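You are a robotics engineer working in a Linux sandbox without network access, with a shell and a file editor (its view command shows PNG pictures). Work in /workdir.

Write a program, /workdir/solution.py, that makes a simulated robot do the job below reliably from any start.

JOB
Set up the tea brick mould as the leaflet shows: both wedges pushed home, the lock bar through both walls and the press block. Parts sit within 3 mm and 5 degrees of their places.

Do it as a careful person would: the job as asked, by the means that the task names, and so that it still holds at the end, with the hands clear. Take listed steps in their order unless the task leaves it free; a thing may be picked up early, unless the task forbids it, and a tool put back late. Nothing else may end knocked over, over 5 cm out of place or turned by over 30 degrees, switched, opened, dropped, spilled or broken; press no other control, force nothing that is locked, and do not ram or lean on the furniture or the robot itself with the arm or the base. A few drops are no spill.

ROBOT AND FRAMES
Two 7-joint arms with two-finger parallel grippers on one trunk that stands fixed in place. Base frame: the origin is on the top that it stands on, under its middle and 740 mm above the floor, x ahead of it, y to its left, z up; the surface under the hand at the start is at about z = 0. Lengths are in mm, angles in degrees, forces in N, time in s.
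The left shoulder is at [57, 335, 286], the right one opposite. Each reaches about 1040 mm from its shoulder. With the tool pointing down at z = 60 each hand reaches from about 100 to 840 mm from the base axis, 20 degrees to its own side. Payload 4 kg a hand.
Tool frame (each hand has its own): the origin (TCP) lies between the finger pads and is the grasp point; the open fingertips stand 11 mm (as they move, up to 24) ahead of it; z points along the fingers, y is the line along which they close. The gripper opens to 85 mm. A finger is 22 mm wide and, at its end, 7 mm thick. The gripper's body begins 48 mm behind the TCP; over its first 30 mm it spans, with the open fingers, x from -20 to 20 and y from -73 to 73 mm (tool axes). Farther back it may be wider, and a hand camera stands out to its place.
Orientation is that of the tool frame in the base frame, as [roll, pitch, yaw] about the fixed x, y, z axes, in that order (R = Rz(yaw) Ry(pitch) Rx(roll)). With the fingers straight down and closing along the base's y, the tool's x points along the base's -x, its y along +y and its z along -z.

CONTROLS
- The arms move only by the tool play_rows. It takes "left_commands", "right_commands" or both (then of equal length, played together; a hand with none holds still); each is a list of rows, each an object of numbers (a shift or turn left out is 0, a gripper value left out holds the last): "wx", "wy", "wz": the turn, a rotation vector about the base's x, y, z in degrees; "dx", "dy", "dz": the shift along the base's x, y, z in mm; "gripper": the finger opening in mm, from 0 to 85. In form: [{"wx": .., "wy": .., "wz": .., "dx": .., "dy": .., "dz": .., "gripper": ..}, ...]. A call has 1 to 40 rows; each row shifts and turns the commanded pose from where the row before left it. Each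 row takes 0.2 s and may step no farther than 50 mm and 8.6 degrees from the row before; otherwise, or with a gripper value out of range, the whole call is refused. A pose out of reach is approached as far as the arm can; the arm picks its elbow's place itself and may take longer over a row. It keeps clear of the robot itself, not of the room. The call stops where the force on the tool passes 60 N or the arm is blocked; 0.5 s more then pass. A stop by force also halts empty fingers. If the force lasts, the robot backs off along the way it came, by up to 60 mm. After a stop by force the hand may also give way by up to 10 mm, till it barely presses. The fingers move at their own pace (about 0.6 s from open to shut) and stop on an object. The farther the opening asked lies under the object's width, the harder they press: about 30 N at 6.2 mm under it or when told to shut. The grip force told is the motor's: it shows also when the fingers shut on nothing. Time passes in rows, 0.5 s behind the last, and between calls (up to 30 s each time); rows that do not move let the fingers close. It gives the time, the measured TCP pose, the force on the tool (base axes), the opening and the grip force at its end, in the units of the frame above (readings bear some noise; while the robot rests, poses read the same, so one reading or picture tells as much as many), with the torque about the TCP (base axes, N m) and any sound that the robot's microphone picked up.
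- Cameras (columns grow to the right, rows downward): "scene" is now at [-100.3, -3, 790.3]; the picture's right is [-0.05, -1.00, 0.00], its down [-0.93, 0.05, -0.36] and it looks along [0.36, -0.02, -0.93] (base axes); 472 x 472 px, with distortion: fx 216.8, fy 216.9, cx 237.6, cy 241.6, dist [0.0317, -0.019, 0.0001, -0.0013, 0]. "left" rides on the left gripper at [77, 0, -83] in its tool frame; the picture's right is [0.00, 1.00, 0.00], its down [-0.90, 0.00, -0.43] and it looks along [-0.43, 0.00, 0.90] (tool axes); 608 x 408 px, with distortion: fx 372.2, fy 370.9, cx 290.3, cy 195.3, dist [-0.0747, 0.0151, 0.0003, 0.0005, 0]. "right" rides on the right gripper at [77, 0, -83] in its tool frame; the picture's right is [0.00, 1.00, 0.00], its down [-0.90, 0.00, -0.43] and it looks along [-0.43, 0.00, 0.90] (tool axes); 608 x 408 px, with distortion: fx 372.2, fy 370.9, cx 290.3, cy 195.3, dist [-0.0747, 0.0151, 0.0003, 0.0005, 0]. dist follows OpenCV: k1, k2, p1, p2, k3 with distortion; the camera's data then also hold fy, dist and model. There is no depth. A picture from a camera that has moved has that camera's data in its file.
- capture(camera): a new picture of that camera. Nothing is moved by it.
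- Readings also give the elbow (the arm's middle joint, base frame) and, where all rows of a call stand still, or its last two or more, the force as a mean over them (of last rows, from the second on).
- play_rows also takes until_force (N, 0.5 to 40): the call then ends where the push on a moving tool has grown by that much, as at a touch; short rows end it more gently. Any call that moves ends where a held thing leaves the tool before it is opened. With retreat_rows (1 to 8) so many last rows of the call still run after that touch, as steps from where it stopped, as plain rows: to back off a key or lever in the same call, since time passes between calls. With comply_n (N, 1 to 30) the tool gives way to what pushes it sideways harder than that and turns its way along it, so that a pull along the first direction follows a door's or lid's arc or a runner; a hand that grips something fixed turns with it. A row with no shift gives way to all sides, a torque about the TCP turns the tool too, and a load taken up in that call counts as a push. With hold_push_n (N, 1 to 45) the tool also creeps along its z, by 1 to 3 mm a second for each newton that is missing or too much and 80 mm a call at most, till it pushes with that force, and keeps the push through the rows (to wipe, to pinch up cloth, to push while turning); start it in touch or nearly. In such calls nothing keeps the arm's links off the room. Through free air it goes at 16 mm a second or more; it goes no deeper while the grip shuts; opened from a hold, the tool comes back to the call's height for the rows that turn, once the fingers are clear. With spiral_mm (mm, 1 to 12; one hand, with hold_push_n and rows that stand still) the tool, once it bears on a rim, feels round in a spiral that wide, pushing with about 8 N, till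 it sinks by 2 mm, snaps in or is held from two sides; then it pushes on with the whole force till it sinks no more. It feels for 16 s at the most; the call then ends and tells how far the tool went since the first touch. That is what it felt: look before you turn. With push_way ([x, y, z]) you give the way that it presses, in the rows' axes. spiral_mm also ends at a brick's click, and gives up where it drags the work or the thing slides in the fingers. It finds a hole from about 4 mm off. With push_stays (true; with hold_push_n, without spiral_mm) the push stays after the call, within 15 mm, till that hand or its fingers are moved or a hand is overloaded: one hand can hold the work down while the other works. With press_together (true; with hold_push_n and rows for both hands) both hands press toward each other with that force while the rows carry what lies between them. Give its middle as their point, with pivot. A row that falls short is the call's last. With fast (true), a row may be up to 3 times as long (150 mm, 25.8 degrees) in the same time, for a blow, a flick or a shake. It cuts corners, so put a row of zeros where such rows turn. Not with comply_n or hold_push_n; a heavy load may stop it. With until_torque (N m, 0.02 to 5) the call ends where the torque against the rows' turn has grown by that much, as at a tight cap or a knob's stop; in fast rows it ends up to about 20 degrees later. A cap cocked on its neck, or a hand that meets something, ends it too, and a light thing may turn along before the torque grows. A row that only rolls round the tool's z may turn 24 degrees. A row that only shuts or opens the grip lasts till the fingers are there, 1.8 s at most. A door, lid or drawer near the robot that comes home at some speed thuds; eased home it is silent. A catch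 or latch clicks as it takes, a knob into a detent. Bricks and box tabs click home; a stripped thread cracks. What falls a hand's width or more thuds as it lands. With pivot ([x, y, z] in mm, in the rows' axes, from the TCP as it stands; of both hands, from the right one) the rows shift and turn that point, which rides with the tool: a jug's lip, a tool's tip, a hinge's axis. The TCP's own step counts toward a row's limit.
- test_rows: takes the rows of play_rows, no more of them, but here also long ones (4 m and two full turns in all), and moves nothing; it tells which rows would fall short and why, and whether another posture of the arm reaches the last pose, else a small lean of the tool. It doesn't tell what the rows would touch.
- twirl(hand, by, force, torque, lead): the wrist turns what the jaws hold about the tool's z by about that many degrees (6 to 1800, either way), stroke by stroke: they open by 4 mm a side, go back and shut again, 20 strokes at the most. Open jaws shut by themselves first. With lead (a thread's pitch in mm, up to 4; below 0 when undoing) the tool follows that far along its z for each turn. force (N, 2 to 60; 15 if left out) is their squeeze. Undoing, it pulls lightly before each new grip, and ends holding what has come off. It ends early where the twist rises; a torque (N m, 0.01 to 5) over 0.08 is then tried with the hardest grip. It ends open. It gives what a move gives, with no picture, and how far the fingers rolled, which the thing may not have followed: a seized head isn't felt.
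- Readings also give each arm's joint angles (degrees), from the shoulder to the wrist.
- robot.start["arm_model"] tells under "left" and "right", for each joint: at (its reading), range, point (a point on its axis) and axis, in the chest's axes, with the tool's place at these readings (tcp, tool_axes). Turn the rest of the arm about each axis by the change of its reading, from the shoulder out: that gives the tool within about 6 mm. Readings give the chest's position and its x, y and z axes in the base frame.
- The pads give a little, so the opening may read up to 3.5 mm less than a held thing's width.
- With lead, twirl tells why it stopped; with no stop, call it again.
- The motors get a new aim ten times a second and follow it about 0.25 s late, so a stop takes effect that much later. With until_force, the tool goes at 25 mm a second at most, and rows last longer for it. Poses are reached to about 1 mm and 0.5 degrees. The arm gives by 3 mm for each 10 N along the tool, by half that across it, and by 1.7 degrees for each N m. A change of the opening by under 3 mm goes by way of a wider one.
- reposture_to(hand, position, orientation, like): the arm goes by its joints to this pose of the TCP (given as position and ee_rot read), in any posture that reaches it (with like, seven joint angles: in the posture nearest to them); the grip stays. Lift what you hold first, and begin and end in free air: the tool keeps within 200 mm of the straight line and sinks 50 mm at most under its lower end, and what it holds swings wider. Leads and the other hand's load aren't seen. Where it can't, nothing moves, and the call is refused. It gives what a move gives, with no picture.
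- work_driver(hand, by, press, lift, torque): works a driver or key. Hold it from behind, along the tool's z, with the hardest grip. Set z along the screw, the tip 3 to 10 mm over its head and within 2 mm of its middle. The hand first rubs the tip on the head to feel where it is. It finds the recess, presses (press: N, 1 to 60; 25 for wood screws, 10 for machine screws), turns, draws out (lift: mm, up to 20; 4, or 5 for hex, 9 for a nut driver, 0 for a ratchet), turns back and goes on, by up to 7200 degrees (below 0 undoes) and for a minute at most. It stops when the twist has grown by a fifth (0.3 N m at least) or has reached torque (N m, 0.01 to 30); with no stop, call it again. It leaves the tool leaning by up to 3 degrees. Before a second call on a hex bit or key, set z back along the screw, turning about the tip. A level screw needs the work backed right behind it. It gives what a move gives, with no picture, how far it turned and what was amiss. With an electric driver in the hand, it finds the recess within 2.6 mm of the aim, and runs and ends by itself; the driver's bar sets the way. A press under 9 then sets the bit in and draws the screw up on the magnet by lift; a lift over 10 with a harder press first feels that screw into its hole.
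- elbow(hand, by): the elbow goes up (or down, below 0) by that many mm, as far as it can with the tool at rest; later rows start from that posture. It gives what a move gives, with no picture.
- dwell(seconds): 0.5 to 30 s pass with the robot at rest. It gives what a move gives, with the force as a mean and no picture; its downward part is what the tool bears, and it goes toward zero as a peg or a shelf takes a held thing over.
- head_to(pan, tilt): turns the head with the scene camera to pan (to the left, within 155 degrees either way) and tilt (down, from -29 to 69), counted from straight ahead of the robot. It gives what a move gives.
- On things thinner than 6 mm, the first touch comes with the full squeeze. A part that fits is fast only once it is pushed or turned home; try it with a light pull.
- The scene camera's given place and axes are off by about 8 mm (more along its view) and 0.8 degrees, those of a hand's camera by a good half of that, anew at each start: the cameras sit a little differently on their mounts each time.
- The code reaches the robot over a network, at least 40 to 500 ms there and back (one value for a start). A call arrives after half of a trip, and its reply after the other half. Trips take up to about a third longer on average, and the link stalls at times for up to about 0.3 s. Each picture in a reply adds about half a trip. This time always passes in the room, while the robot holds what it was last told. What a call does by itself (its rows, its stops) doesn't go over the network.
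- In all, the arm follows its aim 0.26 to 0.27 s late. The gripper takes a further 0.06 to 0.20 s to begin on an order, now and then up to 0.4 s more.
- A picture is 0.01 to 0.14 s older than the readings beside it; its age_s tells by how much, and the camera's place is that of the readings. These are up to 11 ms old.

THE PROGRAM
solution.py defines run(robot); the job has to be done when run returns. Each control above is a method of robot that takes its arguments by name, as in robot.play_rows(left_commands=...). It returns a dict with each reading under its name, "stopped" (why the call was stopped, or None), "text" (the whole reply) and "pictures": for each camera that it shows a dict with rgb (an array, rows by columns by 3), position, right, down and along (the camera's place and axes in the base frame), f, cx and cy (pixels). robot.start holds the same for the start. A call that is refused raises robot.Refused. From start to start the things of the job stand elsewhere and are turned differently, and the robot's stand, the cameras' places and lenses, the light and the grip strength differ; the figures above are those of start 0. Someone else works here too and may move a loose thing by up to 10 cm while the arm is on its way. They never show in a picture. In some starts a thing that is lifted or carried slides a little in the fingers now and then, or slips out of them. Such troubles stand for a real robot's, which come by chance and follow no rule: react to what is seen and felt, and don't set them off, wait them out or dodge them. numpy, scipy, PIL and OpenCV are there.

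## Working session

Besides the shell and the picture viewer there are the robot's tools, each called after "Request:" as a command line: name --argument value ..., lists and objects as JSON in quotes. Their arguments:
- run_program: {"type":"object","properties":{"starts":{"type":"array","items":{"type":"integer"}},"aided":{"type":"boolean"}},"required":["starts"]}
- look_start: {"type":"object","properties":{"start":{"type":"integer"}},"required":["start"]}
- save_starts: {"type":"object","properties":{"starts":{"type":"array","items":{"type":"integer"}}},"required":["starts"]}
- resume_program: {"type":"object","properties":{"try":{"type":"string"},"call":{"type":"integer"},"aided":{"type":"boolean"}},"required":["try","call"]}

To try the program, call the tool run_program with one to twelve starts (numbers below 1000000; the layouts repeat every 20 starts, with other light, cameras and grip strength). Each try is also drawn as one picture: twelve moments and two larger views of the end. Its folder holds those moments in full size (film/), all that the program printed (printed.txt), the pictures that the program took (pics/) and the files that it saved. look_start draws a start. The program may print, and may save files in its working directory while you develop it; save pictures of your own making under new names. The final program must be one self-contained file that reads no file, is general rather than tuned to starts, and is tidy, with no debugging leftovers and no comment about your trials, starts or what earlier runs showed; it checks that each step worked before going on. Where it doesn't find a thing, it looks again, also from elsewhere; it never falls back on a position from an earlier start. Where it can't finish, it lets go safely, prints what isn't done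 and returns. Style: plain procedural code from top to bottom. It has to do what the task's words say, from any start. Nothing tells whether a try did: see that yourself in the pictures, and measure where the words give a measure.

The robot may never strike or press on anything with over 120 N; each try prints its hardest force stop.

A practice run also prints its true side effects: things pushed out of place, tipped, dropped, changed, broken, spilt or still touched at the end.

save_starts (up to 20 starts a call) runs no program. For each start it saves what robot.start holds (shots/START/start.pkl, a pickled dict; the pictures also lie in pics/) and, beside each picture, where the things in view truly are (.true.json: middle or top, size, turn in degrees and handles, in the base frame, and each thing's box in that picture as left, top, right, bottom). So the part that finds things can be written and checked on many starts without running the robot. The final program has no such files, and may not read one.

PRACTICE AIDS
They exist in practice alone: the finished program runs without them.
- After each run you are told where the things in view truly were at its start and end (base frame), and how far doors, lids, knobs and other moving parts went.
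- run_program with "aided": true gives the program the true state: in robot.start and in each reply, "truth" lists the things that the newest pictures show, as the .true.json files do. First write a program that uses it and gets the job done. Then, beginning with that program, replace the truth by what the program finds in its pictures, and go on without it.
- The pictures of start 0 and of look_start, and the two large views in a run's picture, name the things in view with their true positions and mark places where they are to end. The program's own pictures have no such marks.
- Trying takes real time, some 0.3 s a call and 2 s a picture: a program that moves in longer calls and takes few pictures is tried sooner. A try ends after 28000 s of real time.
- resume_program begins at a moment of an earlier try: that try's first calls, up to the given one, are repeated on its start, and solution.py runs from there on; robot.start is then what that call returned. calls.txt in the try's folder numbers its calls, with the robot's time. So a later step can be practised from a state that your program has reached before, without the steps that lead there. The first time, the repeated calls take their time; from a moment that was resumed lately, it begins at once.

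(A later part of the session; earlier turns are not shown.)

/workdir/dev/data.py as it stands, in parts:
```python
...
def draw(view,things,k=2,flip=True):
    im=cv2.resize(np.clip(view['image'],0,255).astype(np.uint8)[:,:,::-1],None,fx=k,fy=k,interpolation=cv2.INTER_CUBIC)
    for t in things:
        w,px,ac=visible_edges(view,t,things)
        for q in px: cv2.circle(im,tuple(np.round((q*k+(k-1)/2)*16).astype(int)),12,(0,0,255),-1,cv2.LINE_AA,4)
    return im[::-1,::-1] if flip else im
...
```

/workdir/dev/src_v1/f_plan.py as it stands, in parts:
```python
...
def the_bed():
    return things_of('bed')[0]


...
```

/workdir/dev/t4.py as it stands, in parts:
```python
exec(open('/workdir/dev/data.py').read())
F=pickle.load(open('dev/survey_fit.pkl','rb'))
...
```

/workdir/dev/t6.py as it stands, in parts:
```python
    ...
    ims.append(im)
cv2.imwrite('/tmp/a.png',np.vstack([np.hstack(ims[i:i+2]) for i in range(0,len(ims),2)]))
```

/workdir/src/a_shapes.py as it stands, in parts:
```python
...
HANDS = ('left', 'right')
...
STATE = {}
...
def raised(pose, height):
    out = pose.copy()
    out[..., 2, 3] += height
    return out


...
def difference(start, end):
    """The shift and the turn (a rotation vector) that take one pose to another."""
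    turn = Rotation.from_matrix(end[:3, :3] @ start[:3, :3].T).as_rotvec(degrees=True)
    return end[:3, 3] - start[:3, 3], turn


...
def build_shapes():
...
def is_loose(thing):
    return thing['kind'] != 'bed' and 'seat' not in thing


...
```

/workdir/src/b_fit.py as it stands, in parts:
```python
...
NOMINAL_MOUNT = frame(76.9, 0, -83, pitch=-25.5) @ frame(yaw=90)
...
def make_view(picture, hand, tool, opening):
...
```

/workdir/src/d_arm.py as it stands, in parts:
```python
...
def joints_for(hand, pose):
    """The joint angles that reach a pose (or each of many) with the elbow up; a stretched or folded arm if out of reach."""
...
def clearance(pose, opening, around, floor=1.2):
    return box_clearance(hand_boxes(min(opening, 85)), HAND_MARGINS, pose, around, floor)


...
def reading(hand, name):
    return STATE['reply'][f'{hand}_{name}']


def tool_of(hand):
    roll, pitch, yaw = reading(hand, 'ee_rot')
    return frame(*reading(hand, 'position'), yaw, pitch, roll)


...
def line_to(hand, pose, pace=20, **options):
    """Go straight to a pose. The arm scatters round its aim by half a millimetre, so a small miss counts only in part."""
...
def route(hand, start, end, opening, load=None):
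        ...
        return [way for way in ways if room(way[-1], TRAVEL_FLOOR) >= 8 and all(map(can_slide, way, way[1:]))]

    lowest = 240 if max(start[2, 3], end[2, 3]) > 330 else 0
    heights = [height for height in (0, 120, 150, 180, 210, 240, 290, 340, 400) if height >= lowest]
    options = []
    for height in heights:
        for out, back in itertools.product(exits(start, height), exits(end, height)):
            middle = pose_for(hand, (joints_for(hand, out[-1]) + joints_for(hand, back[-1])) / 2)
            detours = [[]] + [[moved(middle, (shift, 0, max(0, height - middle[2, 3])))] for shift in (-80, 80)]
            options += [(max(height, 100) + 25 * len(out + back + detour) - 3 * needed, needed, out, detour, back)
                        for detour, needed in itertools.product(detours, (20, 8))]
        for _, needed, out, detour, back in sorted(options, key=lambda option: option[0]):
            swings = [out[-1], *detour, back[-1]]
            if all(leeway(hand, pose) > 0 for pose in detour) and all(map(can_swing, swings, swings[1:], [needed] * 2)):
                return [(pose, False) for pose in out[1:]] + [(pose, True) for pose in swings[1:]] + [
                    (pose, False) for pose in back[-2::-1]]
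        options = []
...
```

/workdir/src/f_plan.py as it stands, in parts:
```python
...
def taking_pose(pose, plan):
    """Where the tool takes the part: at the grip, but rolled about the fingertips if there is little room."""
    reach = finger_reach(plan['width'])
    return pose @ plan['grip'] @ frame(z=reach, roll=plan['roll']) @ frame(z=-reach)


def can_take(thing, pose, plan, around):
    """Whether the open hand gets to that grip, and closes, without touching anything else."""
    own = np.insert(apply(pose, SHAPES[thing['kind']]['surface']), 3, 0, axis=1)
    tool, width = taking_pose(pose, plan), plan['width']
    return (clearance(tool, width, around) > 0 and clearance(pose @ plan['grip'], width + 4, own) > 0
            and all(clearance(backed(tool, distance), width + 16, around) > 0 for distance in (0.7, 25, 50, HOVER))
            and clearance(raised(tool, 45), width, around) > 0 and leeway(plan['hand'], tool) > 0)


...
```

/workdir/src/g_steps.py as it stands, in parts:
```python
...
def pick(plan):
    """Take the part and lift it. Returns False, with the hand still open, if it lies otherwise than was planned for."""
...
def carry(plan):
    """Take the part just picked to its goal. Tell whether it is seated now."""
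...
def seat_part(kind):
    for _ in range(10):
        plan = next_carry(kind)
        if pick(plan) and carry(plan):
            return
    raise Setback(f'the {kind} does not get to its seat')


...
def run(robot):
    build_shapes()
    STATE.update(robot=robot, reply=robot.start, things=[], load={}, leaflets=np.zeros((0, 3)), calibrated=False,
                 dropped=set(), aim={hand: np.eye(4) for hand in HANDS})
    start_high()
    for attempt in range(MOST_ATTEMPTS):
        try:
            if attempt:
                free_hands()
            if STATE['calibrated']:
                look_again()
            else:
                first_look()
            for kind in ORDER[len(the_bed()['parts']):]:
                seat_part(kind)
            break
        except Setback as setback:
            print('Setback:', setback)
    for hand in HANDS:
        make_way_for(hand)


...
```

```bash
cd /workdir && python - <<'EOF'
def sub(f,a,b):
    s=open(f).read(); assert a in s,(f,a); open(f,'w').write(s.replace(a,b,1))
sub('src/d_arm.py',"for shift in (-80, 80)]","for shift in (-80, 80, -180)]")
f='src/f_plan.py'
sub(f,"""    return (clearance(tool, width, around) > 0""","""    for hand, failed in STATE['failed']:
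        if hand == plan['hand'] and max(map(norm, difference(failed, tool))) < 16:
            return False
    return (clearance(tool, width, around) > 0""")
f='src/g_steps.py'
sub(f,"""        if pick(plan) and carry(plan):
            return
""","""        STATE['failed'].append((plan['hand'], taking_pose(plan['thing']['pose'], plan)))
        done = pick(plan) and carry(plan)
        STATE['failed'].pop()
        if done:
            return
""")
sub(f,"dropped=set(),","dropped=set(), failed=[],")
sub('dev/data.py',"build_shapes()","build_shapes(); STATE.update(failed=[],dropped=set(),load={})")
EOF
cat > dev/debug.py <<'EOF'


# ======== development only ========
import pickle, time, traceback, copy, functools
np.set_printoptions(precision=1, suppress=True, linewidth=300)
_LOG = open('log.txt', 'w'); _VIEWS = []; _N = [0]
def log(*a): print(f"[{_N[0]} {STATE['reply']['time']:.0f}s]", *a, file=_LOG, flush=True)
def _six(T): return np.r_[T[:3, 3], Rotation.from_matrix(T[:3, :3]).as_euler('xyz', degrees=True)]
def _state(): return copy.deepcopy({k: v for k, v in STATE.items() if k not in ('robot', 'reply', 'truth')})
class _Robot:
    def __init__(self, robot): self.r = robot; self.start = robot.start; self.Refused = robot.Refused
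    def __getattr__(self, name):
        def f(**kw):
            try: out = getattr(self.r, name)(**kw)
            except self.Refused as e:
                _N[0] += 1; log('   !! REFUSED', name, kw if name != 'play_rows' else '', e); raise
            _N[0] += 1
            if name == 'capture':
                _VIEWS.append(dict(n=_N[0], pic=out['pictures'][kw['camera']], hand=kw['camera'], tool=tool_of(kw['camera']), opening=reading(kw['camera'], 'opening'), truth=out.get('truth')))
                STATE['truth'] = out.get('truth')
            elif name != 'test_rows':
                h = kw.get('hand') or ('left' if 'left_commands' in kw else 'right')
                extra = [l for l in out['text'].split('\n') if l.strip() and not l.startswith(('left_', 'right_', 'time', 'chest', 'head', 'truth', 'left joints', 'right joints', 'stopped in row'))]
                st = out['stopped']
                if st and 'the force on the tool changed' in st: st = 'touch'
                if st or extra: log('   !!', name, st, out[h + '_wrist_force'], extra)
            return out
        return f
def _trace(name, show):
    fn = globals()[name]
    def g(*a, **k):
        try: r = fn(*a, **k)
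        except Setback as e:
            log(name, 'SETBACK', e); raise
        s = show(r, *a, **k)
        if s: log(name, s)
        return r
    globals()[name] = g
def _snap():
    if _VIEWS: _VIEWS[-1].update(things=[dict(kind=t['kind'], pose=t['pose'].copy(), placed=not is_loose(t)) for t in STATE['things']], mount=dict(STATE['mount']))
    return ''
def _err(h, pose): return np.concatenate(difference(pose, tool_of(h)))
def _onbed(t): return _six(inv(t['seat']) @ inv(the_bed()['pose']) @ t['pose'])
def _list(): return '\n' + '\n'.join(f"      {t['kind']} {_six(t['pose'])} {t['score']:.2f}" for t in STATE['things'] if 'seat' not in t)
_trace('line_to', lambda r, h, pose, *a, **k: f"{a} {k} err {_err(h, pose)} F {reading(h, 'wrist_force')} op {reading(h, 'opening')}")
_trace('travel', lambda r, h, pose, *a, **k: f"{h} {_six(pose)} dq {np.abs(np.array(reading(h, 'joint angles')) - joints_for(h, pose)).max():.0f}")
_trace('set_fingers', lambda r, h, o: f"{o:.1f} -> {reading(h, 'opening')} grip {reading(h, 'grip_force')} F {reading(h, 'wrist_force')}")
_trace('check_load', lambda r, h, *a: f"{r:.2f} in_hand {_six(STATE['load'][h]['in_hand'])}" + _snap())
_trace('check_mould', lambda r, *a: f"{r:.2f} bed {_six(the_bed()['pose'])[[0, 1, 5]]} " + ' '.join(f"{t['kind'][:2]}{_onbed(t)}" for t in the_bed()['parts'][-2:]) + _snap())
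_trace('first_look', lambda r: _list() + str([np.concatenate(difference(NOMINAL_MOUNT, STATE['mount'][h])) for h in HANDS]) + _snap())
_trace('look_again', lambda r: _list() + _snap())
_trace('find_mould', lambda r, v: f"{r} {_six(the_bed()['pose'])}")
def _planned(p, kind):
    _STATES[_N[0]] = _state()
    return f"==== {kind} {p['hand']} grip {_six(p['grip'])} roll {p['roll']} cost {p['cost']:.1f} " + ('seat' if 'seat' in p['goal'] else f"stage {_six(p['goal']['pose'])}")
_STATES = {}
_trace('next_carry', _planned)
_trace('pick', lambda r, p: f"{r}")
_trace('carry', lambda r, p: f"{r}")
_trace('fit_either_way', lambda r, v, t, o, reach=0: reach and f"{t['kind']} {r:.2f} {_six(t['pose'])}" + _snap())
_run = run
def run(robot):
    t0 = time.time()
    try: _run(_Robot(robot))
    except Exception:
        traceback.print_exc(file=_LOG); print('CRASH', traceback.format_exc()[-300:])
    log('real time', time.time() - t0, 'cpu', time.process_time()); _LOG.close()
    pickle.dump(dict(views=_VIEWS, states=_STATES, state=_state()), open('views.pkl', 'wb'))
EOF
cat > dev/pull.py <<'EOF'
_lower = lower_into_seat
def lower_into_seat(hand, kind, seat):
    _lower(hand, kind, seat)
    if kind == 'wedge':
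        here = tool_of(hand); log('PULL TEST')
        line_to(hand, raised(here, 6), 1, until_force=6)
        line_to(hand, raised(here, -6), 1, until_force=12)
EOF
python build.py debug pull
```

```text
1364 lines
```

Request:
run_program --starts '[9,1,7]' --aided true

```text
start 9: the program ran to its end; ended at 1076 s after 403 calls; force stops 0; side effects: none; picture: runs/016_start9/film.png
truly, at the start (base frame, mm): iron mould bed middle [330.0, 9.0, 19.0], turned -174.0 degrees; brass pattern plate middle [295.0, 237.0, 6.0], turned 56.0 degrees; long mould wall middle [412.0, 198.0, 36.0], turned -80.0 degrees; short mould wall middle [187.0, 159.0, 18.0], turned -155.0 degrees; dark wedge middle [356.0, 333.0, 19.0], turned 62.0 degrees; long mould wall middle [394.0, -160.0, 36.0], turned -76.0 degrees; short mould wall middle [414.0, -295.0, 18.0], turned 119.0 degrees; dark wedge middle [233.0, -260.0, 19.0], turned 19.0 degrees; press block middle [153.0, 30.0, 31.0], turned 56.0 degrees; steel lock bar middle [293.0, -162.0, 5.0], turned -71.0 degrees; brick mould leaflet middle [575.0, 37.0, 133.0], turned -85.0 degrees
truly, at the end (base frame, mm): iron mould bed middle [330.0, 9.0, 19.0], turned -174.0 degrees; long mould wall middle [327.0, 44.0, 46.0], turned 6.0 degrees; short mould wall middle [379.0, 14.0, 36.0], turned -174.0 degrees; long mould wall middle [334.0, -25.0, 46.0], turned -174.0 degrees; short mould wall middle [283.0, 4.0, 36.0], turned -174.0 degrees; dark wedge middle [325.0, 60.0, 37.0], turned 6.0 degrees; press block middle [331.0, 9.0, 71.0], turned -174.0 degrees; steel lock bar middle [330.0, 10.0, 66.0], turned -174.0 degrees; glass flask middle [295.0, -700.0, 60.0], turned -90.0 degrees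; tea tin middle [290.0, 790.0, 34.0], turned 90.0 degrees; leaf basket middle [360.0, -830.0, 27.0], turned -90.0 degrees; tea flask leaflet middle [539.0, -700.0, 133.0], turned -90.0 degrees; grip sleeve middle [255.0, -565.0, 28.0], turned -90.0 degrees; bamboo flask cap middle [375.0, -585.0, 17.0], turned -90.0 degrees
Setback: the wedge does not come down to its seat
Setback: the press block slipped out of the fingers

start 1: the program ran to its end; ended at 812 s after 308 calls; force stops 0; side effects: none; picture: runs/016_start1/film.png
truly, at the start (base frame, mm): iron mould bed middle [311.0, 29.0, 19.0], turned -93.0 degrees; brass pattern plate middle [136.0, 92.0, 6.0], turned -2.0 degrees; long mould wall middle [419.0, 245.0, 36.0], turned -91.0 degrees; short mould wall middle [178.0, 307.0, 18.0], turned 63.0 degrees; dark wedge middle [200.0, 209.0, 19.0], turned -137.0 degrees; long mould wall middle [358.0, -226.0, 36.0], turned -90.0 degrees; short mould wall middle [289.0, -139.0, 18.0], turned 110.0 degrees; dark wedge middle [196.0, -103.0, 19.0], turned -26.0 degrees; press block middle [138.0, -200.0, 31.0], turned 16.0 degrees; steel lock bar middle [429.0, 8.0, 5.0], turned 3.0 degrees; brick mould leaflet middle [555.0, -46.0, 133.0], turned -92.0 degrees
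truly, at the end (base frame, mm): iron mould bed middle [311.0, 29.0, 19.0], turned -93.0 degrees; brass pattern plate middle [311.0, 29.0, 21.0], turned 88.0 degrees; long mould wall middle [345.0, 27.0, 46.0], turned -93.0 degrees; short mould wall middle [313.0, 77.0, 36.0], turned 87.0 degrees; long mould wall middle [277.0, 31.0, 46.0], turned 87.0 degrees; short mould wall middle [309.0, -19.0, 36.0], turned 87.0 degrees; dark wedge middle [260.0, 32.0, 37.0], turned 87.0 degrees; press block middle [184.0, -156.0, 31.0], turned 22.0 degrees; steel lock bar middle [429.0, 8.0, 5.0], turned 3.0 degrees; glass flask middle [295.0, -700.0, 60.0], turned -90.0 degrees; tea tin middle [290.0, 790.0, 34.0], turned 90.0 degrees; leaf basket middle [360.0, -830.0, 27.0], turned -90.0 degrees; tea flask leaflet middle [539.0, -700.0, 133.0], turned -90.0 degrees; grip sleeve middle [255.0, -565.0, 28.0], turned -90.0 degrees; bamboo flask cap middle [375.0, -585.0, 17.0], turned -90.0 degrees
Setback: the plate slipped out of the fingers
Setback: the wedge slipped out of the fingers
Setback: the press block slipped out of the fingers

start 7: the program ran to its end; ended at 810 s after 340 calls; force stops 0; side effects: mould bar is still touched; picture: runs/016_start7/film.png
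truly, at the start (base frame, mm): iron mould bed middle [266.0, 76.0, 19.0], turned -94.0 degrees; brass pattern plate middle [15.0, 127.0, 6.0], turned 134.0 degrees; long mould wall middle [284.0, 272.0, 36.0], turned -65.0 degrees; short mould wall middle [346.0, 215.0, 18.0], turned 3.0 degrees; dark wedge middle [142.0, 32.0, 19.0], turned -32.0 degrees; long mould wall middle [275.0, -126.0, 36.0], turned -84.0 degrees; short mould wall middle [382.0, -78.0, 18.0], turned 171.0 degrees; dark wedge middle [188.0, -159.0, 19.0], turned -156.0 degrees; press block middle [84.0, -211.0, 31.0], turned -98.0 degrees; steel lock bar middle [377.0, 66.0, 5.0], turned -175.0 degrees; brick mould leaflet middle [544.0, 60.0, 133.0], turned -90.0 degrees
truly, at the end (base frame, mm): iron mould bed middle [406.0, 60.0, 19.0], turned -113.0 degrees; brass pattern plate middle [406.0, 61.0, 21.0], turned 67.0 degrees; long mould wall middle [437.0, 47.0, 46.0], turned -113.0 degrees; short mould wall middle [396.0, 118.0, 36.0], turned 71.0 degrees; long mould wall middle [360.0, 43.0, 45.0], turned 40.0 degrees; short mould wall middle [303.0, -15.0, 6.0], turned -89.0 degrees; dark wedge middle [323.0, 191.0, 6.0], turned 120.0 degrees; press block middle [358.0, -22.0, 48.0], turned -142.0 degrees; steel lock bar middle [309.0, -775.0, 350.0], turned -149.0 degrees; leaf basket middle [310.0, -780.0, 27.0], turned -90.0 degrees; glass flask middle [245.0, -650.0, 60.0], turned -90.0 degrees; tea flask leaflet middle [489.0, -650.0, 133.0], turned -90.0 degrees; bamboo flask cap middle [325.0, -535.0, 17.0], turned -90.0 degrees; grip sleeve middle [205.0, -515.0, 28.0], turned -90.0 degrees
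Setback: the wedge does not come down to its seat
Setback: the bed is not where it was
Setback: the right hand was held up on its way
```

```bash
cd /workdir; for r in $(ls -d runs/* | tail -3); do echo $r; grep -E "SETBACK|real time|Error|REFUSED" $r/log.txt | cut -c1-200; done
```

```text
runs/016_start1
[46 155s] travel SETBACK the plate slipped out of the fingers
[46 155s] carry SETBACK the plate slipped out of the fingers
[207 544s] travel SETBACK the wedge slipped out of the fingers
[207 544s] carry SETBACK the wedge slipped out of the fingers
[306 802s] travel SETBACK the press block slipped out of the fingers
[306 802s] carry SETBACK the press block slipped out of the fingers
[308 812s] real time 1017.1374609470367 cpu 64.760382878
runs/016_start7
[220 505s] carry SETBACK the wedge does not come down to its seat
[333 787s] carry SETBACK the bed is not where it was
[337 799s] travel SETBACK the right hand was held up on its way
[340 810s] real time 1050.6870589256287 cpu 51.021919501
runs/016_start9
[214 537s] carry SETBACK the wedge does not come down to its seat
[333 892s] travel SETBACK the press block slipped out of the fingers
[333 892s] carry SETBACK the press block slipped out of the fingers
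[403 1076s] real time 1166.4598922729492 cpu 82.706086044
```

```bash
cd /workdir && cat > lg.sh <<'EOF'
#!/bin/bash
# usage: lg.sh run from to [pattern]
grep -v "^ *File\|^    " runs/$1/log.txt | sed -E 's/ +/ /g; s/\[ /[/g; s/ \]/]/g; s/\{\} //; s/\{.until_force.: ([0-9]+)\}/uf\1/; s/line_to/L/; s/!! play_rows/!!/; s/-0\. /0 /g; s/\. / /g' | awk -v a=$2 -v b=$3 '{n=substr($1,2)+0; if (n>=a && n<=b) print}' | grep -E "${4:-.}" | cut -c1-${W:-200}
EOF
W=260 ./lg.sh 016_start7 305 345; echo; W=200 ./lg.sh 016_start7 205 222
```

```text
[305 731s] L (4,) uf5 err [-0.2 0.4 0 -0.1 0 0.1] F [0.1, 0.5, -1.3] op 14.1
[306 731s] check_load 0.86 in_hand [23.7 0 56.1 -179.8 30.3 0.2]
[306 731s] check_mould 0.67 bed [266 76.3 86.3] we[0.7 -0.3 -1.5 -0.2 0 0.] we[0.6 -0.5 0.3 0.1 0 0.]
[307 733s] L (1,) uf4 err [0.8 0.5 -0.5 -0.1 -0.1 0.1] F [-0.4, 1.0, -1.2] op 14.1
[308 735s] L (1,) uf4 err [0.5 -0.3 -0.6 -0.2 -0.1 0.1] F [0.3, 0.3, -0.8] op 14.1
[309 737s] L (4,) uf8 err [0.7 -0.2 -0.5 0.3 0 0.] F [-0.9, 0.1, 0.5] op 14.1
[310 737s] !! touch [-0.2, -0.8, 0.5] []
[310 739s] L (1,) uf6 err [0.9 0.6 3.6 0.1 0 0.] F [-0.2, -0.8, 0.5] op 14.1
[311 740s] set_fingers 20.7 -> 20.7 grip 0.1 F [0.0, 0.3, -0.2]
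[312 743s] L (8,) err [-0.5 -0.3 0.8 0 0 0.] F [0.2, 0.4, 0.4] op 20.7
[313 743s] check_mould 0.91 bed [265.6 76.3 86.] we[0.7 -0.7 0.3 0.1 0 0.] pr[1 -0.6 -0.4 0 -0.1 0.4]
[313 743s] carry True
[313 743s] next_carry ==== lock bar right grip [20 0 26.7 180 0 180.] roll 0 cost 0.8 seat
[314 745s] set_fingers 25.9 -> 25.4 grip 0.1 F [0.9, 1.0, -0.1]
[315 747s] L () err [-0.2 -0.4 0.1 0 0 0.] F [-0.1, -0.6, -0.4] op 25.4
[316 756s] travel right [374.8 85.7 104.5 -180 0 -84.5] dq 1
[317 756s] fit_either_way lock bar 0.87 [376.4 65.5 -0.2 0 0 95.5]
[318 758s] L (5,) uf6 err [0.3 -1.4 -0.1 0.2 -0.3 -0.3] F [0.1, 1.1, -0.6] op 25.4
[319 762s] L (5,) uf6 err [-0.6 -0.1 0 0.2 -0.3 -0.3] F [-0.4, 0.0, -0.3] op 25.4
[320 763s] L (5,) uf6 err [-0.2 0.2 0.1 0.3 0.2 0.2] F [0.3, -0.8, -0.8] op 25.4
[321 764s] set_fingers 0.0 -> 10.1 grip 21.9 F [-0.3, -0.4, 0.8]
[322 766s] L (8,) err [0.1 -0.1 -0.6 0.1 0 0.] F [0.1, 0.4, -0.8] op 10.1
[323 766s] check_load 0.86 in_hand [19.8 0.2 29.5 180 3 179.9]
[323 766s] pick True
[324 770s] L () err [0.5 -0.7 -0.5 0.1 0 0.] F [-0.3, -0.2, -1.9] op 10.1
[326 774s] L () err [0.4 -0.4 -0.5 0 0.1 0.1] F [-0.1, -0.8, -1.0] op 10.1
[326 774s] travel right [128.7 86 135.6 180 -3 -4.1] dq 1
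[327 774s] check_load 0.83 in_hand [19.9 0.3 28 180 1.5 179.8]
[327 774s] check_mould 0.77 bed [266 76.5 86.2] we[0.7 -0.8 0.3 0.1 0 0.1] pr[1 -0.6 -0.4 0 -0.1 0.4]
[328 778s] L (4,) uf5 err [-1 -0.1 -0.5 -0.1 -0.3 -0.5] F [0.5, -0.5, -1.2] op 10.1
[329 778s] check_load 0.84 in_hand [20 0.3 27.5 180 1 179.7]
[329 778s] check_mould 0.81 bed [266.1 76.4 86.3] we[0.7 -0.6 0.3 0.1 0 0.1] pr[1 -0.6 -0.4 0 -0.1 0.4]
[330 780s] L (2,) uf5 err [0.3 -0.1 -0.5 -0.1 -0.3 0.] F [0.4, 0.1, -1.1] op 10.1
[331 780s] !! touch [-1.8, -0.1, -1.7] []
[331 785s] L (3,) uf6 err [-13.5 -0.1 1.5 -0.1 -0.1 0.] F [-1.8, -0.1, -1.7] op 10.1
[332 787s] L (3,) err [0 -0.7 -1.6 0 0 0.] F [0.3, -0.4, -2.5] op 10.1
[333 787s] check_load 0.56 in_hand [20.4 0.2 27 180 0.9 179.7]
[333 787s] check_mould 0.44 bed [265.7 76.2 86.1] we[0.6 0.3 0.3 0 0 0.1] pr[0.7 0.2 -0.4 0.2 -0.1 -0.]
[333 787s] carry SETBACK the bed is not where it was
[334 789s] L (8,) err [0.3 0.5 -0.5 0 0 0.] F [-0.1, 0.2, -2.0] op 10.1
[335 792s] L () err [-5.2 1 1.5 -0.2 0.8 0.2] F [-9.1, -2.1, 1.6] op 10.1
[337 797s] !! stopped in row 4 (right hand): the arm was blocked (hand on something outside); the commanded pose is now the measured one [-2.8, 0.5, 3.7] ['stops so far: 1']
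[337 799s] L () err [-5.2 14.5 22.4 1.7 -1.2 1.4] F [-2.8, 0.5, 3.7] op 10.8
[337 799s] travel SETBACK the right hand was held up on its way
[338 799s] !! None [0.6, -0.4, -1.7] ['stops so far: 1']
[338 801s] L () err [1.3 -1 -4.9 -0.3 0 -0.4] F [0.6, -0.4, -1.7] op 10.2
[339 801s] !! reposture_to None [-0.1, -0.7, -0.9] ['stops so far: 1']
[340 806s] !! reposture_to None [0.0, -0.3, -0.9] ['stops so far: 1']
[340 810s] travel right [300 -760 380 180 0 -60.] dq 0
[340 810s] real time 1050.6870589256287 cpu 51.021919501

[205 474s] L (5,) uf6 err [0.7 -1.6 -0.8 0 0.1 0.] F [0.0, -0.3, 1.0] op 55.9
[206 476s] L (5,) uf6 err [-0.1 -1 -0.5 0 0.1 0.] F [0.1, 0.5, 1.2] op 55.9
[207 477s] set_fingers 0.0 -> 40.2 grip 22.2 F [-0.6, -0.5, -0.1]
[208 479s] L (8,) err [-0.7 -0.7 -0.2 0 0 0.] F [-0.2, -0.3, -0.8] op 40.2
[209 479s] check_load 0.92 in_hand [-8.8 0.3 46.6 -178 0.1 90.1]
[209 479s] pick True
[210 481s] L () err [-0.5 -0.4 1.1 0 0 0.] F [0.4, -0.2, -0.7] op 40.2
[211 489s] travel left [204.7 80.1 142.2 -179.9 2 176.2] dq 3
[212 489s] check_load 0.90 in_hand [-7.4 0.3 48 -175.5 0.1 90.]
[212 489s] check_mould 0.84 bed [266 76.4 86.1] sh[0.2 0.2 0.6 0 0.1 1.2] we[0.3 -0.7 -1.5 -0.2 0 0.1]
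[213 490s] L (4,) uf5 err [0.2 0.3 0.6 -0.1 -0.2 -0.1] F [0.8, -0.9, 0.0] op 40.2
[214 494s] L (4,) uf5 err [-0.9 0.8 -0.6 -0.1 -0.2 -0.2] F [-0.5, -0.4, 0.1] op 40.2
[215 494s] check_load 0.86 in_hand [-7.3 0.2 48.5 -174.2 0.1 90.1]
[215 494s] check_mould 0.82 bed [265.9 76.5 86.1] sh[0.2 0.2 0.6 0 0.1 1.2] we[0.3 -0.7 -1.5 -0.2 0 0.1]
[216 496s] L (1,) uf4 err [0 0.9 -0.2 0 0 -0.2] F [-0.8, -0.1, -0.6] op 40.2
[217 498s] L (1,) uf4 err [-0.1 -0.7 -0.9 0.1 0 -0.1] F [-0.1, -0.2, -0.8] op 40.2
[218 500s] L (4,) uf8 err [0.6 -0.5 0 0.1 0 -0.1] F [0.0, 0.6, 0.3] op 40.2
[219 500s] !! touch [0.1, 0.1, -0.3] []
[219 502s] L (1,) uf6 err [0.6 -0.4 3.8 0 0 -0.2] F [0.1, 0.1, -0.3] op 40.2
[220 505s] L (1,) uf22 err [0.2 -0.4 7.6 0 -0.4 -0.] F [0.3, 2.9, 18.8] op 40.2
[220 505s] carry SETBACK the wedge does not come down to its seat
[221 508s] L (8,) err [-1.7 0.2 -7.1 -0.1 0.4 -0.1] F [0.4, -0.2, -0.7] op 40.2
[222 516s] travel left [192.4 -167.5 122.3 179.9 0 -65.5] dq 1
```

View /workdir/runs/016_start7/film.png

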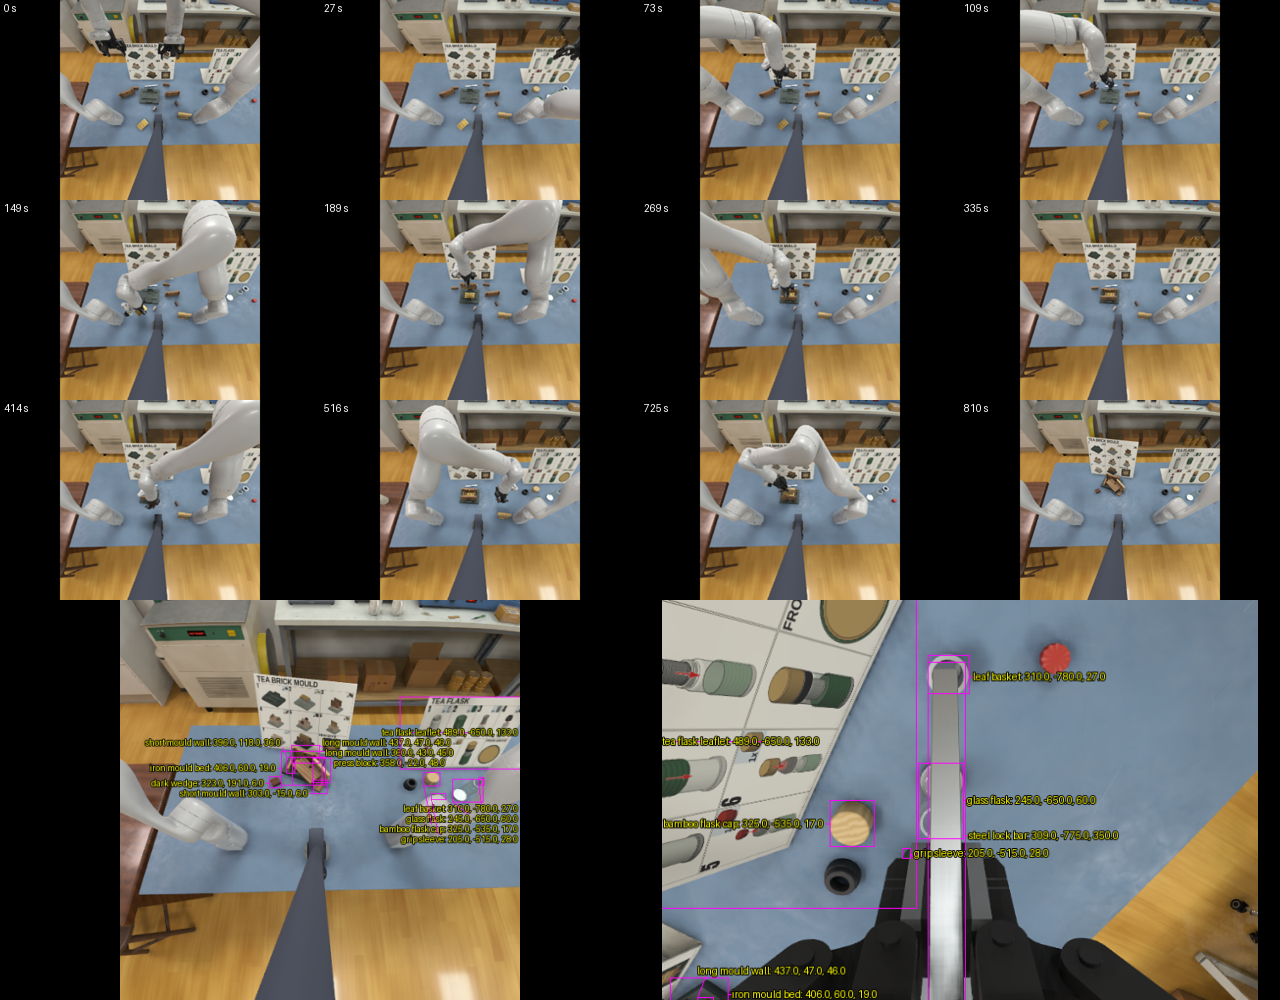

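```bash
cd /workdir && for r in 016_start9 016_start1 016_start7; do echo == $r; grep -B3 -A5 "PULL TEST" runs/$r/log.txt | sed -E 's/ +/ /g' | cut -c1-150 | head -24; done; echo; W=230 ./lg.sh 016_start9 378 403; echo; grep -h -B3 -A1 "travel SETBACK" runs/016_start1/log.txt runs/016_start9/log.txt | sed -E 's/ +/ /g' | cut -c1-260
```

```text
== 016_start9
[188 468s] line_to (1,) {'until_force': 6} err [ 0.4 0.3 3.3 -0.1 -0.1 0.3] F [1.7, -0.9, 1.0] op 39.9
[189 468s] !! play_rows touch [-1.4, -0.2, 1.8] []
[189 471s] line_to (1,) {'until_force': 22} err [ 0.5 0.1 11.2 -0. 0. 0.3] F [-1.4, -0.2, 1.8] op 39.9
[189 471s] PULL TEST
[190 474s] line_to (1,) {'until_force': 6} err [-0.3 0.5 0.6 0. -0. -0.5] F [0.0, 0.3, -0.5] op 39.9
[191 474s] !! play_rows touch [-0.5, 0.6, 0.9] []
[191 477s] line_to (1,) {'until_force': 12} err [-0.3 -0.2 6. 0. -0. 0. ] F [-0.5, 0.6, 0.9] op 39.9
[192 479s] set_fingers 46.8 -> 47.1 grip 0.0 F [0.4, -0.6, 0.5]
[193 482s] line_to (8,) {} err [ 0. -0.1 -0.6 0. 0. 0. ] F [0.5, 0.1, 0.4] op 47.1
--
[315 854s] line_to (1,) {'until_force': 6} err [-0.5 1. 2.1 0.4 -0.1 -0.1] F [-0.3, 0.2, -0.3] op 40.0
[316 854s] !! play_rows touch [-0.4, 0.8, -0.1] []
[316 858s] line_to (1,) {'until_force': 22} err [-0.5 1. 10.1 0.4 -0.1 -0.1] F [-0.4, 0.8, -0.1] op 40.0
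[316 858s] PULL TEST
[317 860s] line_to (1,) {'until_force': 6} err [ 0.2 -0.3 -0.3 -0.1 -0. 0. ] F [0.1, 0.2, 0.1] op 40.0
[318 860s] !! play_rows touch [0.5, 1.4, 0.2] []
[318 864s] line_to (1,) {'until_force': 12} err [ 0.4 0. 6. -0. 0.1 0. ] F [0.5, 1.4, 0.2] op 40.0
[319 866s] set_fingers 46.8 -> 46.7 grip 0.1 F [0.0, 1.3, -0.4]
[320 868s] line_to (8,) {} err [-0.1 0.2 0.3 -0.1 -0.1 -0. ] F [-0.3, 0.2, -0.7] op 46.7
== 016_start1
[241 637s] line_to (1,) {'until_force': 6} err [-0.6 -0.2 4.2 0. 0.1 -0.1] F [-0.4, -0.6, 0.3] op 39.9
[242 637s] !! play_rows touch [-1.7, -0.6, 1.7] []
[242 640s] line_to (1,) {'until_force': 22} err [-0.6 -0.5 12.2 0. 0.1 -0.1] F [-1.7, -0.6, 1.7] op 39.9
[242 640s] PULL TEST
[243 643s] line_to (1,) {'until_force': 6} err [ 0.8 -0.5 -0.3 -0. -0. 0.1] F [0.2, 0.4, 0.1] op 39.9
[244 643s] !! play_rows touch [-0.8, 0.0, 0.8] []
[244 646s] line_to (1,) {'until_force': 12} err [-0.1 -0.2 6.1 0. 0. 0. ] F [-0.8, 0.0, 0.8] op 39.9
[245 648s] set_fingers 46.8 -> 46.8 grip 0.0 F [0.6, 0.7, -0.1]
[246 650s] line_to (8,) {} err [ 0.5 -0.3 -0.6 0. 0. 0. ] F [0.0, 1.4, -0.1] op 46.8
--
[289 758s] line_to (1,) {'until_force': 6} err [-0.1 0.5 4.7 -0.1 -0.1 0. ] F [-0.1, -1.3, 0.6] op 40.2
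[290 758s] !! play_rows touch [-0.4, -0.6, 1.3] []
[290 761s] line_to (1,) {'until_force': 22} err [ 0.2 0.5 12.6 -0.2 0. -0.1] F [-0.4, -0.6, 1.3] op 40.2
[290 761s] PULL TEST
[291 763s] line_to (1,) {'until_force': 6} err [ 0.7 -0.2 -1.8 0. 0. 0. ] F [-0.5, 0.0, -0.6] op 40.2
[292 763s] !! play_rows touch [-0.5, -0.1, 0.6] []
[292 766s] line_to (1,) {'until_force': 12} err [-0.4 0.1 5.8 -0. -0.3 -0. ] F [-0.5, -0.1, 0.6] op 40.2
[293 768s] set_fingers 46.8 -> 47.0 grip 0.1 F [-0.1, 0.2, 0.2]
[294 771s] line_to (8,) {} err [-0.3 -0.4 0. 0. 0. 0. ] F [0.0, 0.8, -0.4] op 47.0
== 016_start7
[189 434s] line_to (1,) {'until_force': 6} err [-1.3 0.2 2.5 0. 0.2 0.1] F [-3.5, 0.8, 4.2] op 40.2
[190 434s] !! play_rows touch [-1.3, -0.7, 1.2] []
[190 437s] line_to (1,) {'until_force': 22} err [-1.3 -0.1 10.6 0. 0.1 -0. ] F [-1.3, -0.7, 1.2] op 40.2
[190 437s] PULL TEST
[191 440s] line_to (1,) {'until_force': 6} err [-0.4 0.5 0.2 -0. -0.1 0.1] F [0.0, 0.5, -0.5] op 40.2
[192 440s] !! play_rows touch [-0.1, 0.5, 1.2] []
[192 443s] line_to (1,) {'until_force': 12} err [-0.2 0. 5.9 0. -0. 0.1] F [-0.1, 0.5, 1.2] op 40.2
[193 445s] set_fingers 46.8 -> 47.2 grip 0.0 F [0.0, 1.0, 0.9]
[194 448s] line_to (8,) {} err [-0.1 -0.7 -0.1 0. 0. 0. ] F [-0.9, -0.8, 1.1] op 47.2
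--
[276 665s] line_to (1,) {'until_force': 6} err [-0.3 -0.2 4.3 -0.4 -0. 0.1] F [-0.3, 0.9, -0.3] op 40.1
[277 665s] !! play_rows touch [-0.5, 0.0, 1.4] []
[277 668s] line_to (1,) {'until_force': 22} err [-0.3 -0.3 12.2 0. 0.1 0.1] F [-0.5, 0.0, 1.4] op 40.1
[277 668s] PULL TEST
[278 670s] line_to (1,) {'until_force': 6} err [ 0. 0.7 0.4 -0.1 0. -0. ] F [0.3, -1.4, -0.2] op 40.1
[279 670s] !! play_rows touch [-0.2, 0.5, -0.1] []
[279 674s] line_to (1,) {'until_force': 12} err [0. 0.6 6.2 0. 0. 0. ] F [-0.2, 0.5, -0.1] op 40.1
[280 675s] set_fingers 46.8 -> 47.3 grip 0.1 F [0.0, -0.5, -0.6]
[281 678s] line_to (8,) {} err [0.4 0. 0.6 0. 0. 0. ] F [-0.5, -0.2, 0.3] op 47.3

[378 1011s] L (5,) uf6 err [-0.4 0.1 0.4 0.1 0 0.1] F [-0.6, -0.5, 0.1] op 25.6
[379 1012s] L (5,) uf6 err [-0.3 -0.3 0.4 0 0 0.1] F [0.5, 0.5, -0.3] op 25.6
[380 1014s] set_fingers 0.0 -> 10.3 grip 38.4 F [-0.3, 0.1, -0.5]
[381 1016s] L (8,) err [0 0.2 0.5 0 0 0.] F [-0.3, 0.2, -1.2] op 10.3
[382 1016s] check_load 0.80 in_hand [-20.6 -0.1 30.7 -180 -2.1 180.]
[382 1016s] pick True
[383 1020s] L () err [-1.2 -0.5 -0.4 0 0 0.] F [0.5, 0.0, -0.7] op 10.3
[385 1033s] travel left [316.4 146.2 137.2 -180 2.1 95.9] dq 1
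[386 1033s] check_load 0.83 in_hand [-20.1 0 28.4 180 -1.6 -179.9]
[386 1033s] check_mould 0.92 bed [330.6 8.9 5.9] we[1.1 0.1 -1.9 -0.5 0 -0.] pr[-0.2 0 -0.8 -0.1 -0.2 -0.2]
[387 1037s] L (4,) uf5 err [1 0.8 0.4 0.1 0 0.5] F [-0.1, -0.3, -1.2] op 10.3
[388 1037s] check_load 0.80 in_hand [-20.6 0.1 28.3 180 -0.7 -179.9]
[388 1037s] check_mould 0.87 bed [330.6 8.6 5.9] we[1.1 0.1 -1.9 -0.5 0 -0.] pr[-0.2 0 -0.8 -0.1 -0.2 -0.2]
[389 1039s] L (2,) uf5 err [0.4 -0.5 -0.5 -0.3 -0.1 0.1] F [1.0, 0.5, -0.9] op 10.3
[390 1039s] !! touch [-0.2, 1.6, -2.2] []
[390 1044s] L (3,) uf6 err [-1.3 13.1 0.2 0 -0.1 0.2] F [-0.2, 1.6, -2.2] op 10.3
[391 1046s] L (3,) err [0.6 -0.5 -0.1 -0.1 0 -0.1] F [-0.5, -0.3, -3.8] op 10.3
[392 1046s] check_load 0.65 in_hand [-21.7 0 28.6 180 1 179.8]
[392 1046s] check_mould 0.80 bed [330.3 8.7 5.8] we[1.1 0.1 -1.9 -0.5 0 -0.] pr[-0.2 0 -0.8 -0.1 -0.2 -0.2]
[393 1048s] L (2,) uf5 err [0.2 -0.6 0.1 -0.2 0.1 0.] F [0.4, 0.4, -2.4] op 10.3
[394 1050s] L (3,) uf6 err [0.9 0.6 -0.1 -0.3 0.1 0.] F [0.3, 0.5, -2.9] op 10.3
[395 1052s] set_fingers 16.9 -> 17.3 grip 0.1 F [0.3, 0.2, 0.1]
[396 1055s] L (5,) uf6 err [0 0.1 0.3 -0.3 0.1 0.] F [0.5, -0.2, -0.7] op 17.3
[397 1056s] set_fingers 0.0 -> 9.9 grip 39.2 F [1.5, 0.3, 0.7]
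[398 1060s] L (3,) uf8 err [-0.2 0.4 0.1 0.1 0 -0.] F [0.4, -0.8, 0.4] op 9.9
[399 1062s] set_fingers 16.9 -> 17.1 grip 0.0 F [-0.1, -0.3, -0.1]
[400 1065s] L (8,) err [0.8 -0.4 0.2 0 0 0.] F [-0.7, -0.4, 0.3] op 17.1
[401 1065s] check_mould 0.86 bed [330.4 8.8 5.9] pr[-0.4 0.7 -0.8 -0.2 -0.2 -0.2] lo[-1.2 0.1 0 -0.1 -0.2 -0.]
[401 1065s] carry True
[402 1068s] L () err [0.8 0.1 -0.6 0 0 0.] F [-0.1, 0.4, 1.1] op 17.1
[403 1076s] travel left [300 760 380 180 0 60.] dq 0
[403 1076s] real time 1166.4598922729492 cpu 82.706086044

[44 147s] pick True
[45 149s] line_to () {} err [-1.3 -1. 0.2 0. -0. 0.1] F [0.0, 0.2, -4.5] op 52.9
[46 149s] !! reposture_to stopped (right hand): the held thing left the tool; the commanded pose is now the measured one [0.4, 0.6, 0.5] ['heard: thud', 'stopped (right hand): the held thing left the tool; the commanded pose is now the measured one']
[46 155s] travel SETBACK the plate slipped out of the fingers
[46 155s] carry SETBACK the plate slipped out of the fingers
--
[205 538s] pick True
[206 542s] line_to () {} err [-0.3 -1.2 -0.2 0. 0. 0. ] F [-1.2, 0.2, -0.3] op 40.2
[207 542s] !! reposture_to stopped (left hand): the held thing left the tool; the commanded pose is now the measured one [0.0, -0.9, 0.4] ['stopped (left hand): the held thing left the tool; the commanded pose is now the measured one']
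[207 544s] travel SETBACK the wedge slipped out of the fingers
[207 544s] carry SETBACK the wedge slipped out of the fingers
--
[304 797s] pick True
[305 800s] line_to () {} err [-0.1 0.7 0.5 0. 0. 0. ] F [-0.4, 0.3, -1.3] op 14.1
[306 800s] !! reposture_to stopped (left hand): the held thing left the tool; the commanded pose is now the measured one [2.7, 0.6, 0.4] ['heard: thud', 'stopped (left hand): the held thing left the tool; the commanded pose is now the measured one']
[306 802s] travel SETBACK the press block slipped out of the fingers
[306 802s] carry SETBACK the press block slipped out of the fingers
--
[331 886s] pick True
[332 889s] line_to () {} err [ 0.1 -0.4 0.3 0. 0. 0. ] F [-0.2, 0.4, -0.6] op 14.0
[333 889s] !! reposture_to stopped (left hand): the held thing left the tool; the commanded pose is now the measured one [0.1, 0.0, 0.8] ['stopped (left hand): the held thing left the tool; the commanded pose is now the measured one']
[333 892s] travel SETBACK the press block slipped out of the fingers
[333 892s] carry SETBACK the press block slipped out of the fingers
```

```bash
cd /workdir && export OMP_NUM_THREADS=1 && cat > dev/show.py <<'EOF'
exec(open('/workdir/dev/data.py').read())
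# usage: show.py run n n n ... ; env K scale, O=0 no overlay
import os
D=pickle.load(open(f'runs/{sys.argv[1]}/views.pkl','rb'))
V={v['n']:v for v in D['views']}
ims=[]; k=float(os.environ.get('K',1))
for n in map(int,sys.argv[2:]):
    v=V[min(V,key=lambda m:abs(m-n))]
    STATE['mount']=dict(v.get('mount') or D['state']['mount'])
    view=make_view(v['pic'],v['hand'],v['tool'],v['opening'])
    view['image']=255*(v['pic']['rgb']/255.)**float(os.environ.get('G',0.8))
    im=np.ascontiguousarray(draw(view,v.get('things',[]) if os.environ.get('O','1')=='1' else [],k=k))
    cv2.putText(im,str(v['n']),(5,20),0,0.6,(0,255,255),2); ims.append(im)
c=int(os.environ.get('C',2))
while len(ims)%c: ims.append(ims[0]*0)
cv2.imwrite('/tmp/a.png',np.vstack([np.hstack(ims[i:i+c]) for i in range(0,len(ims),c)]))
EOF
K=1.5 python dev/show.py 016_start7 209 215 323 327 329 333
```

```text
(no output)
```

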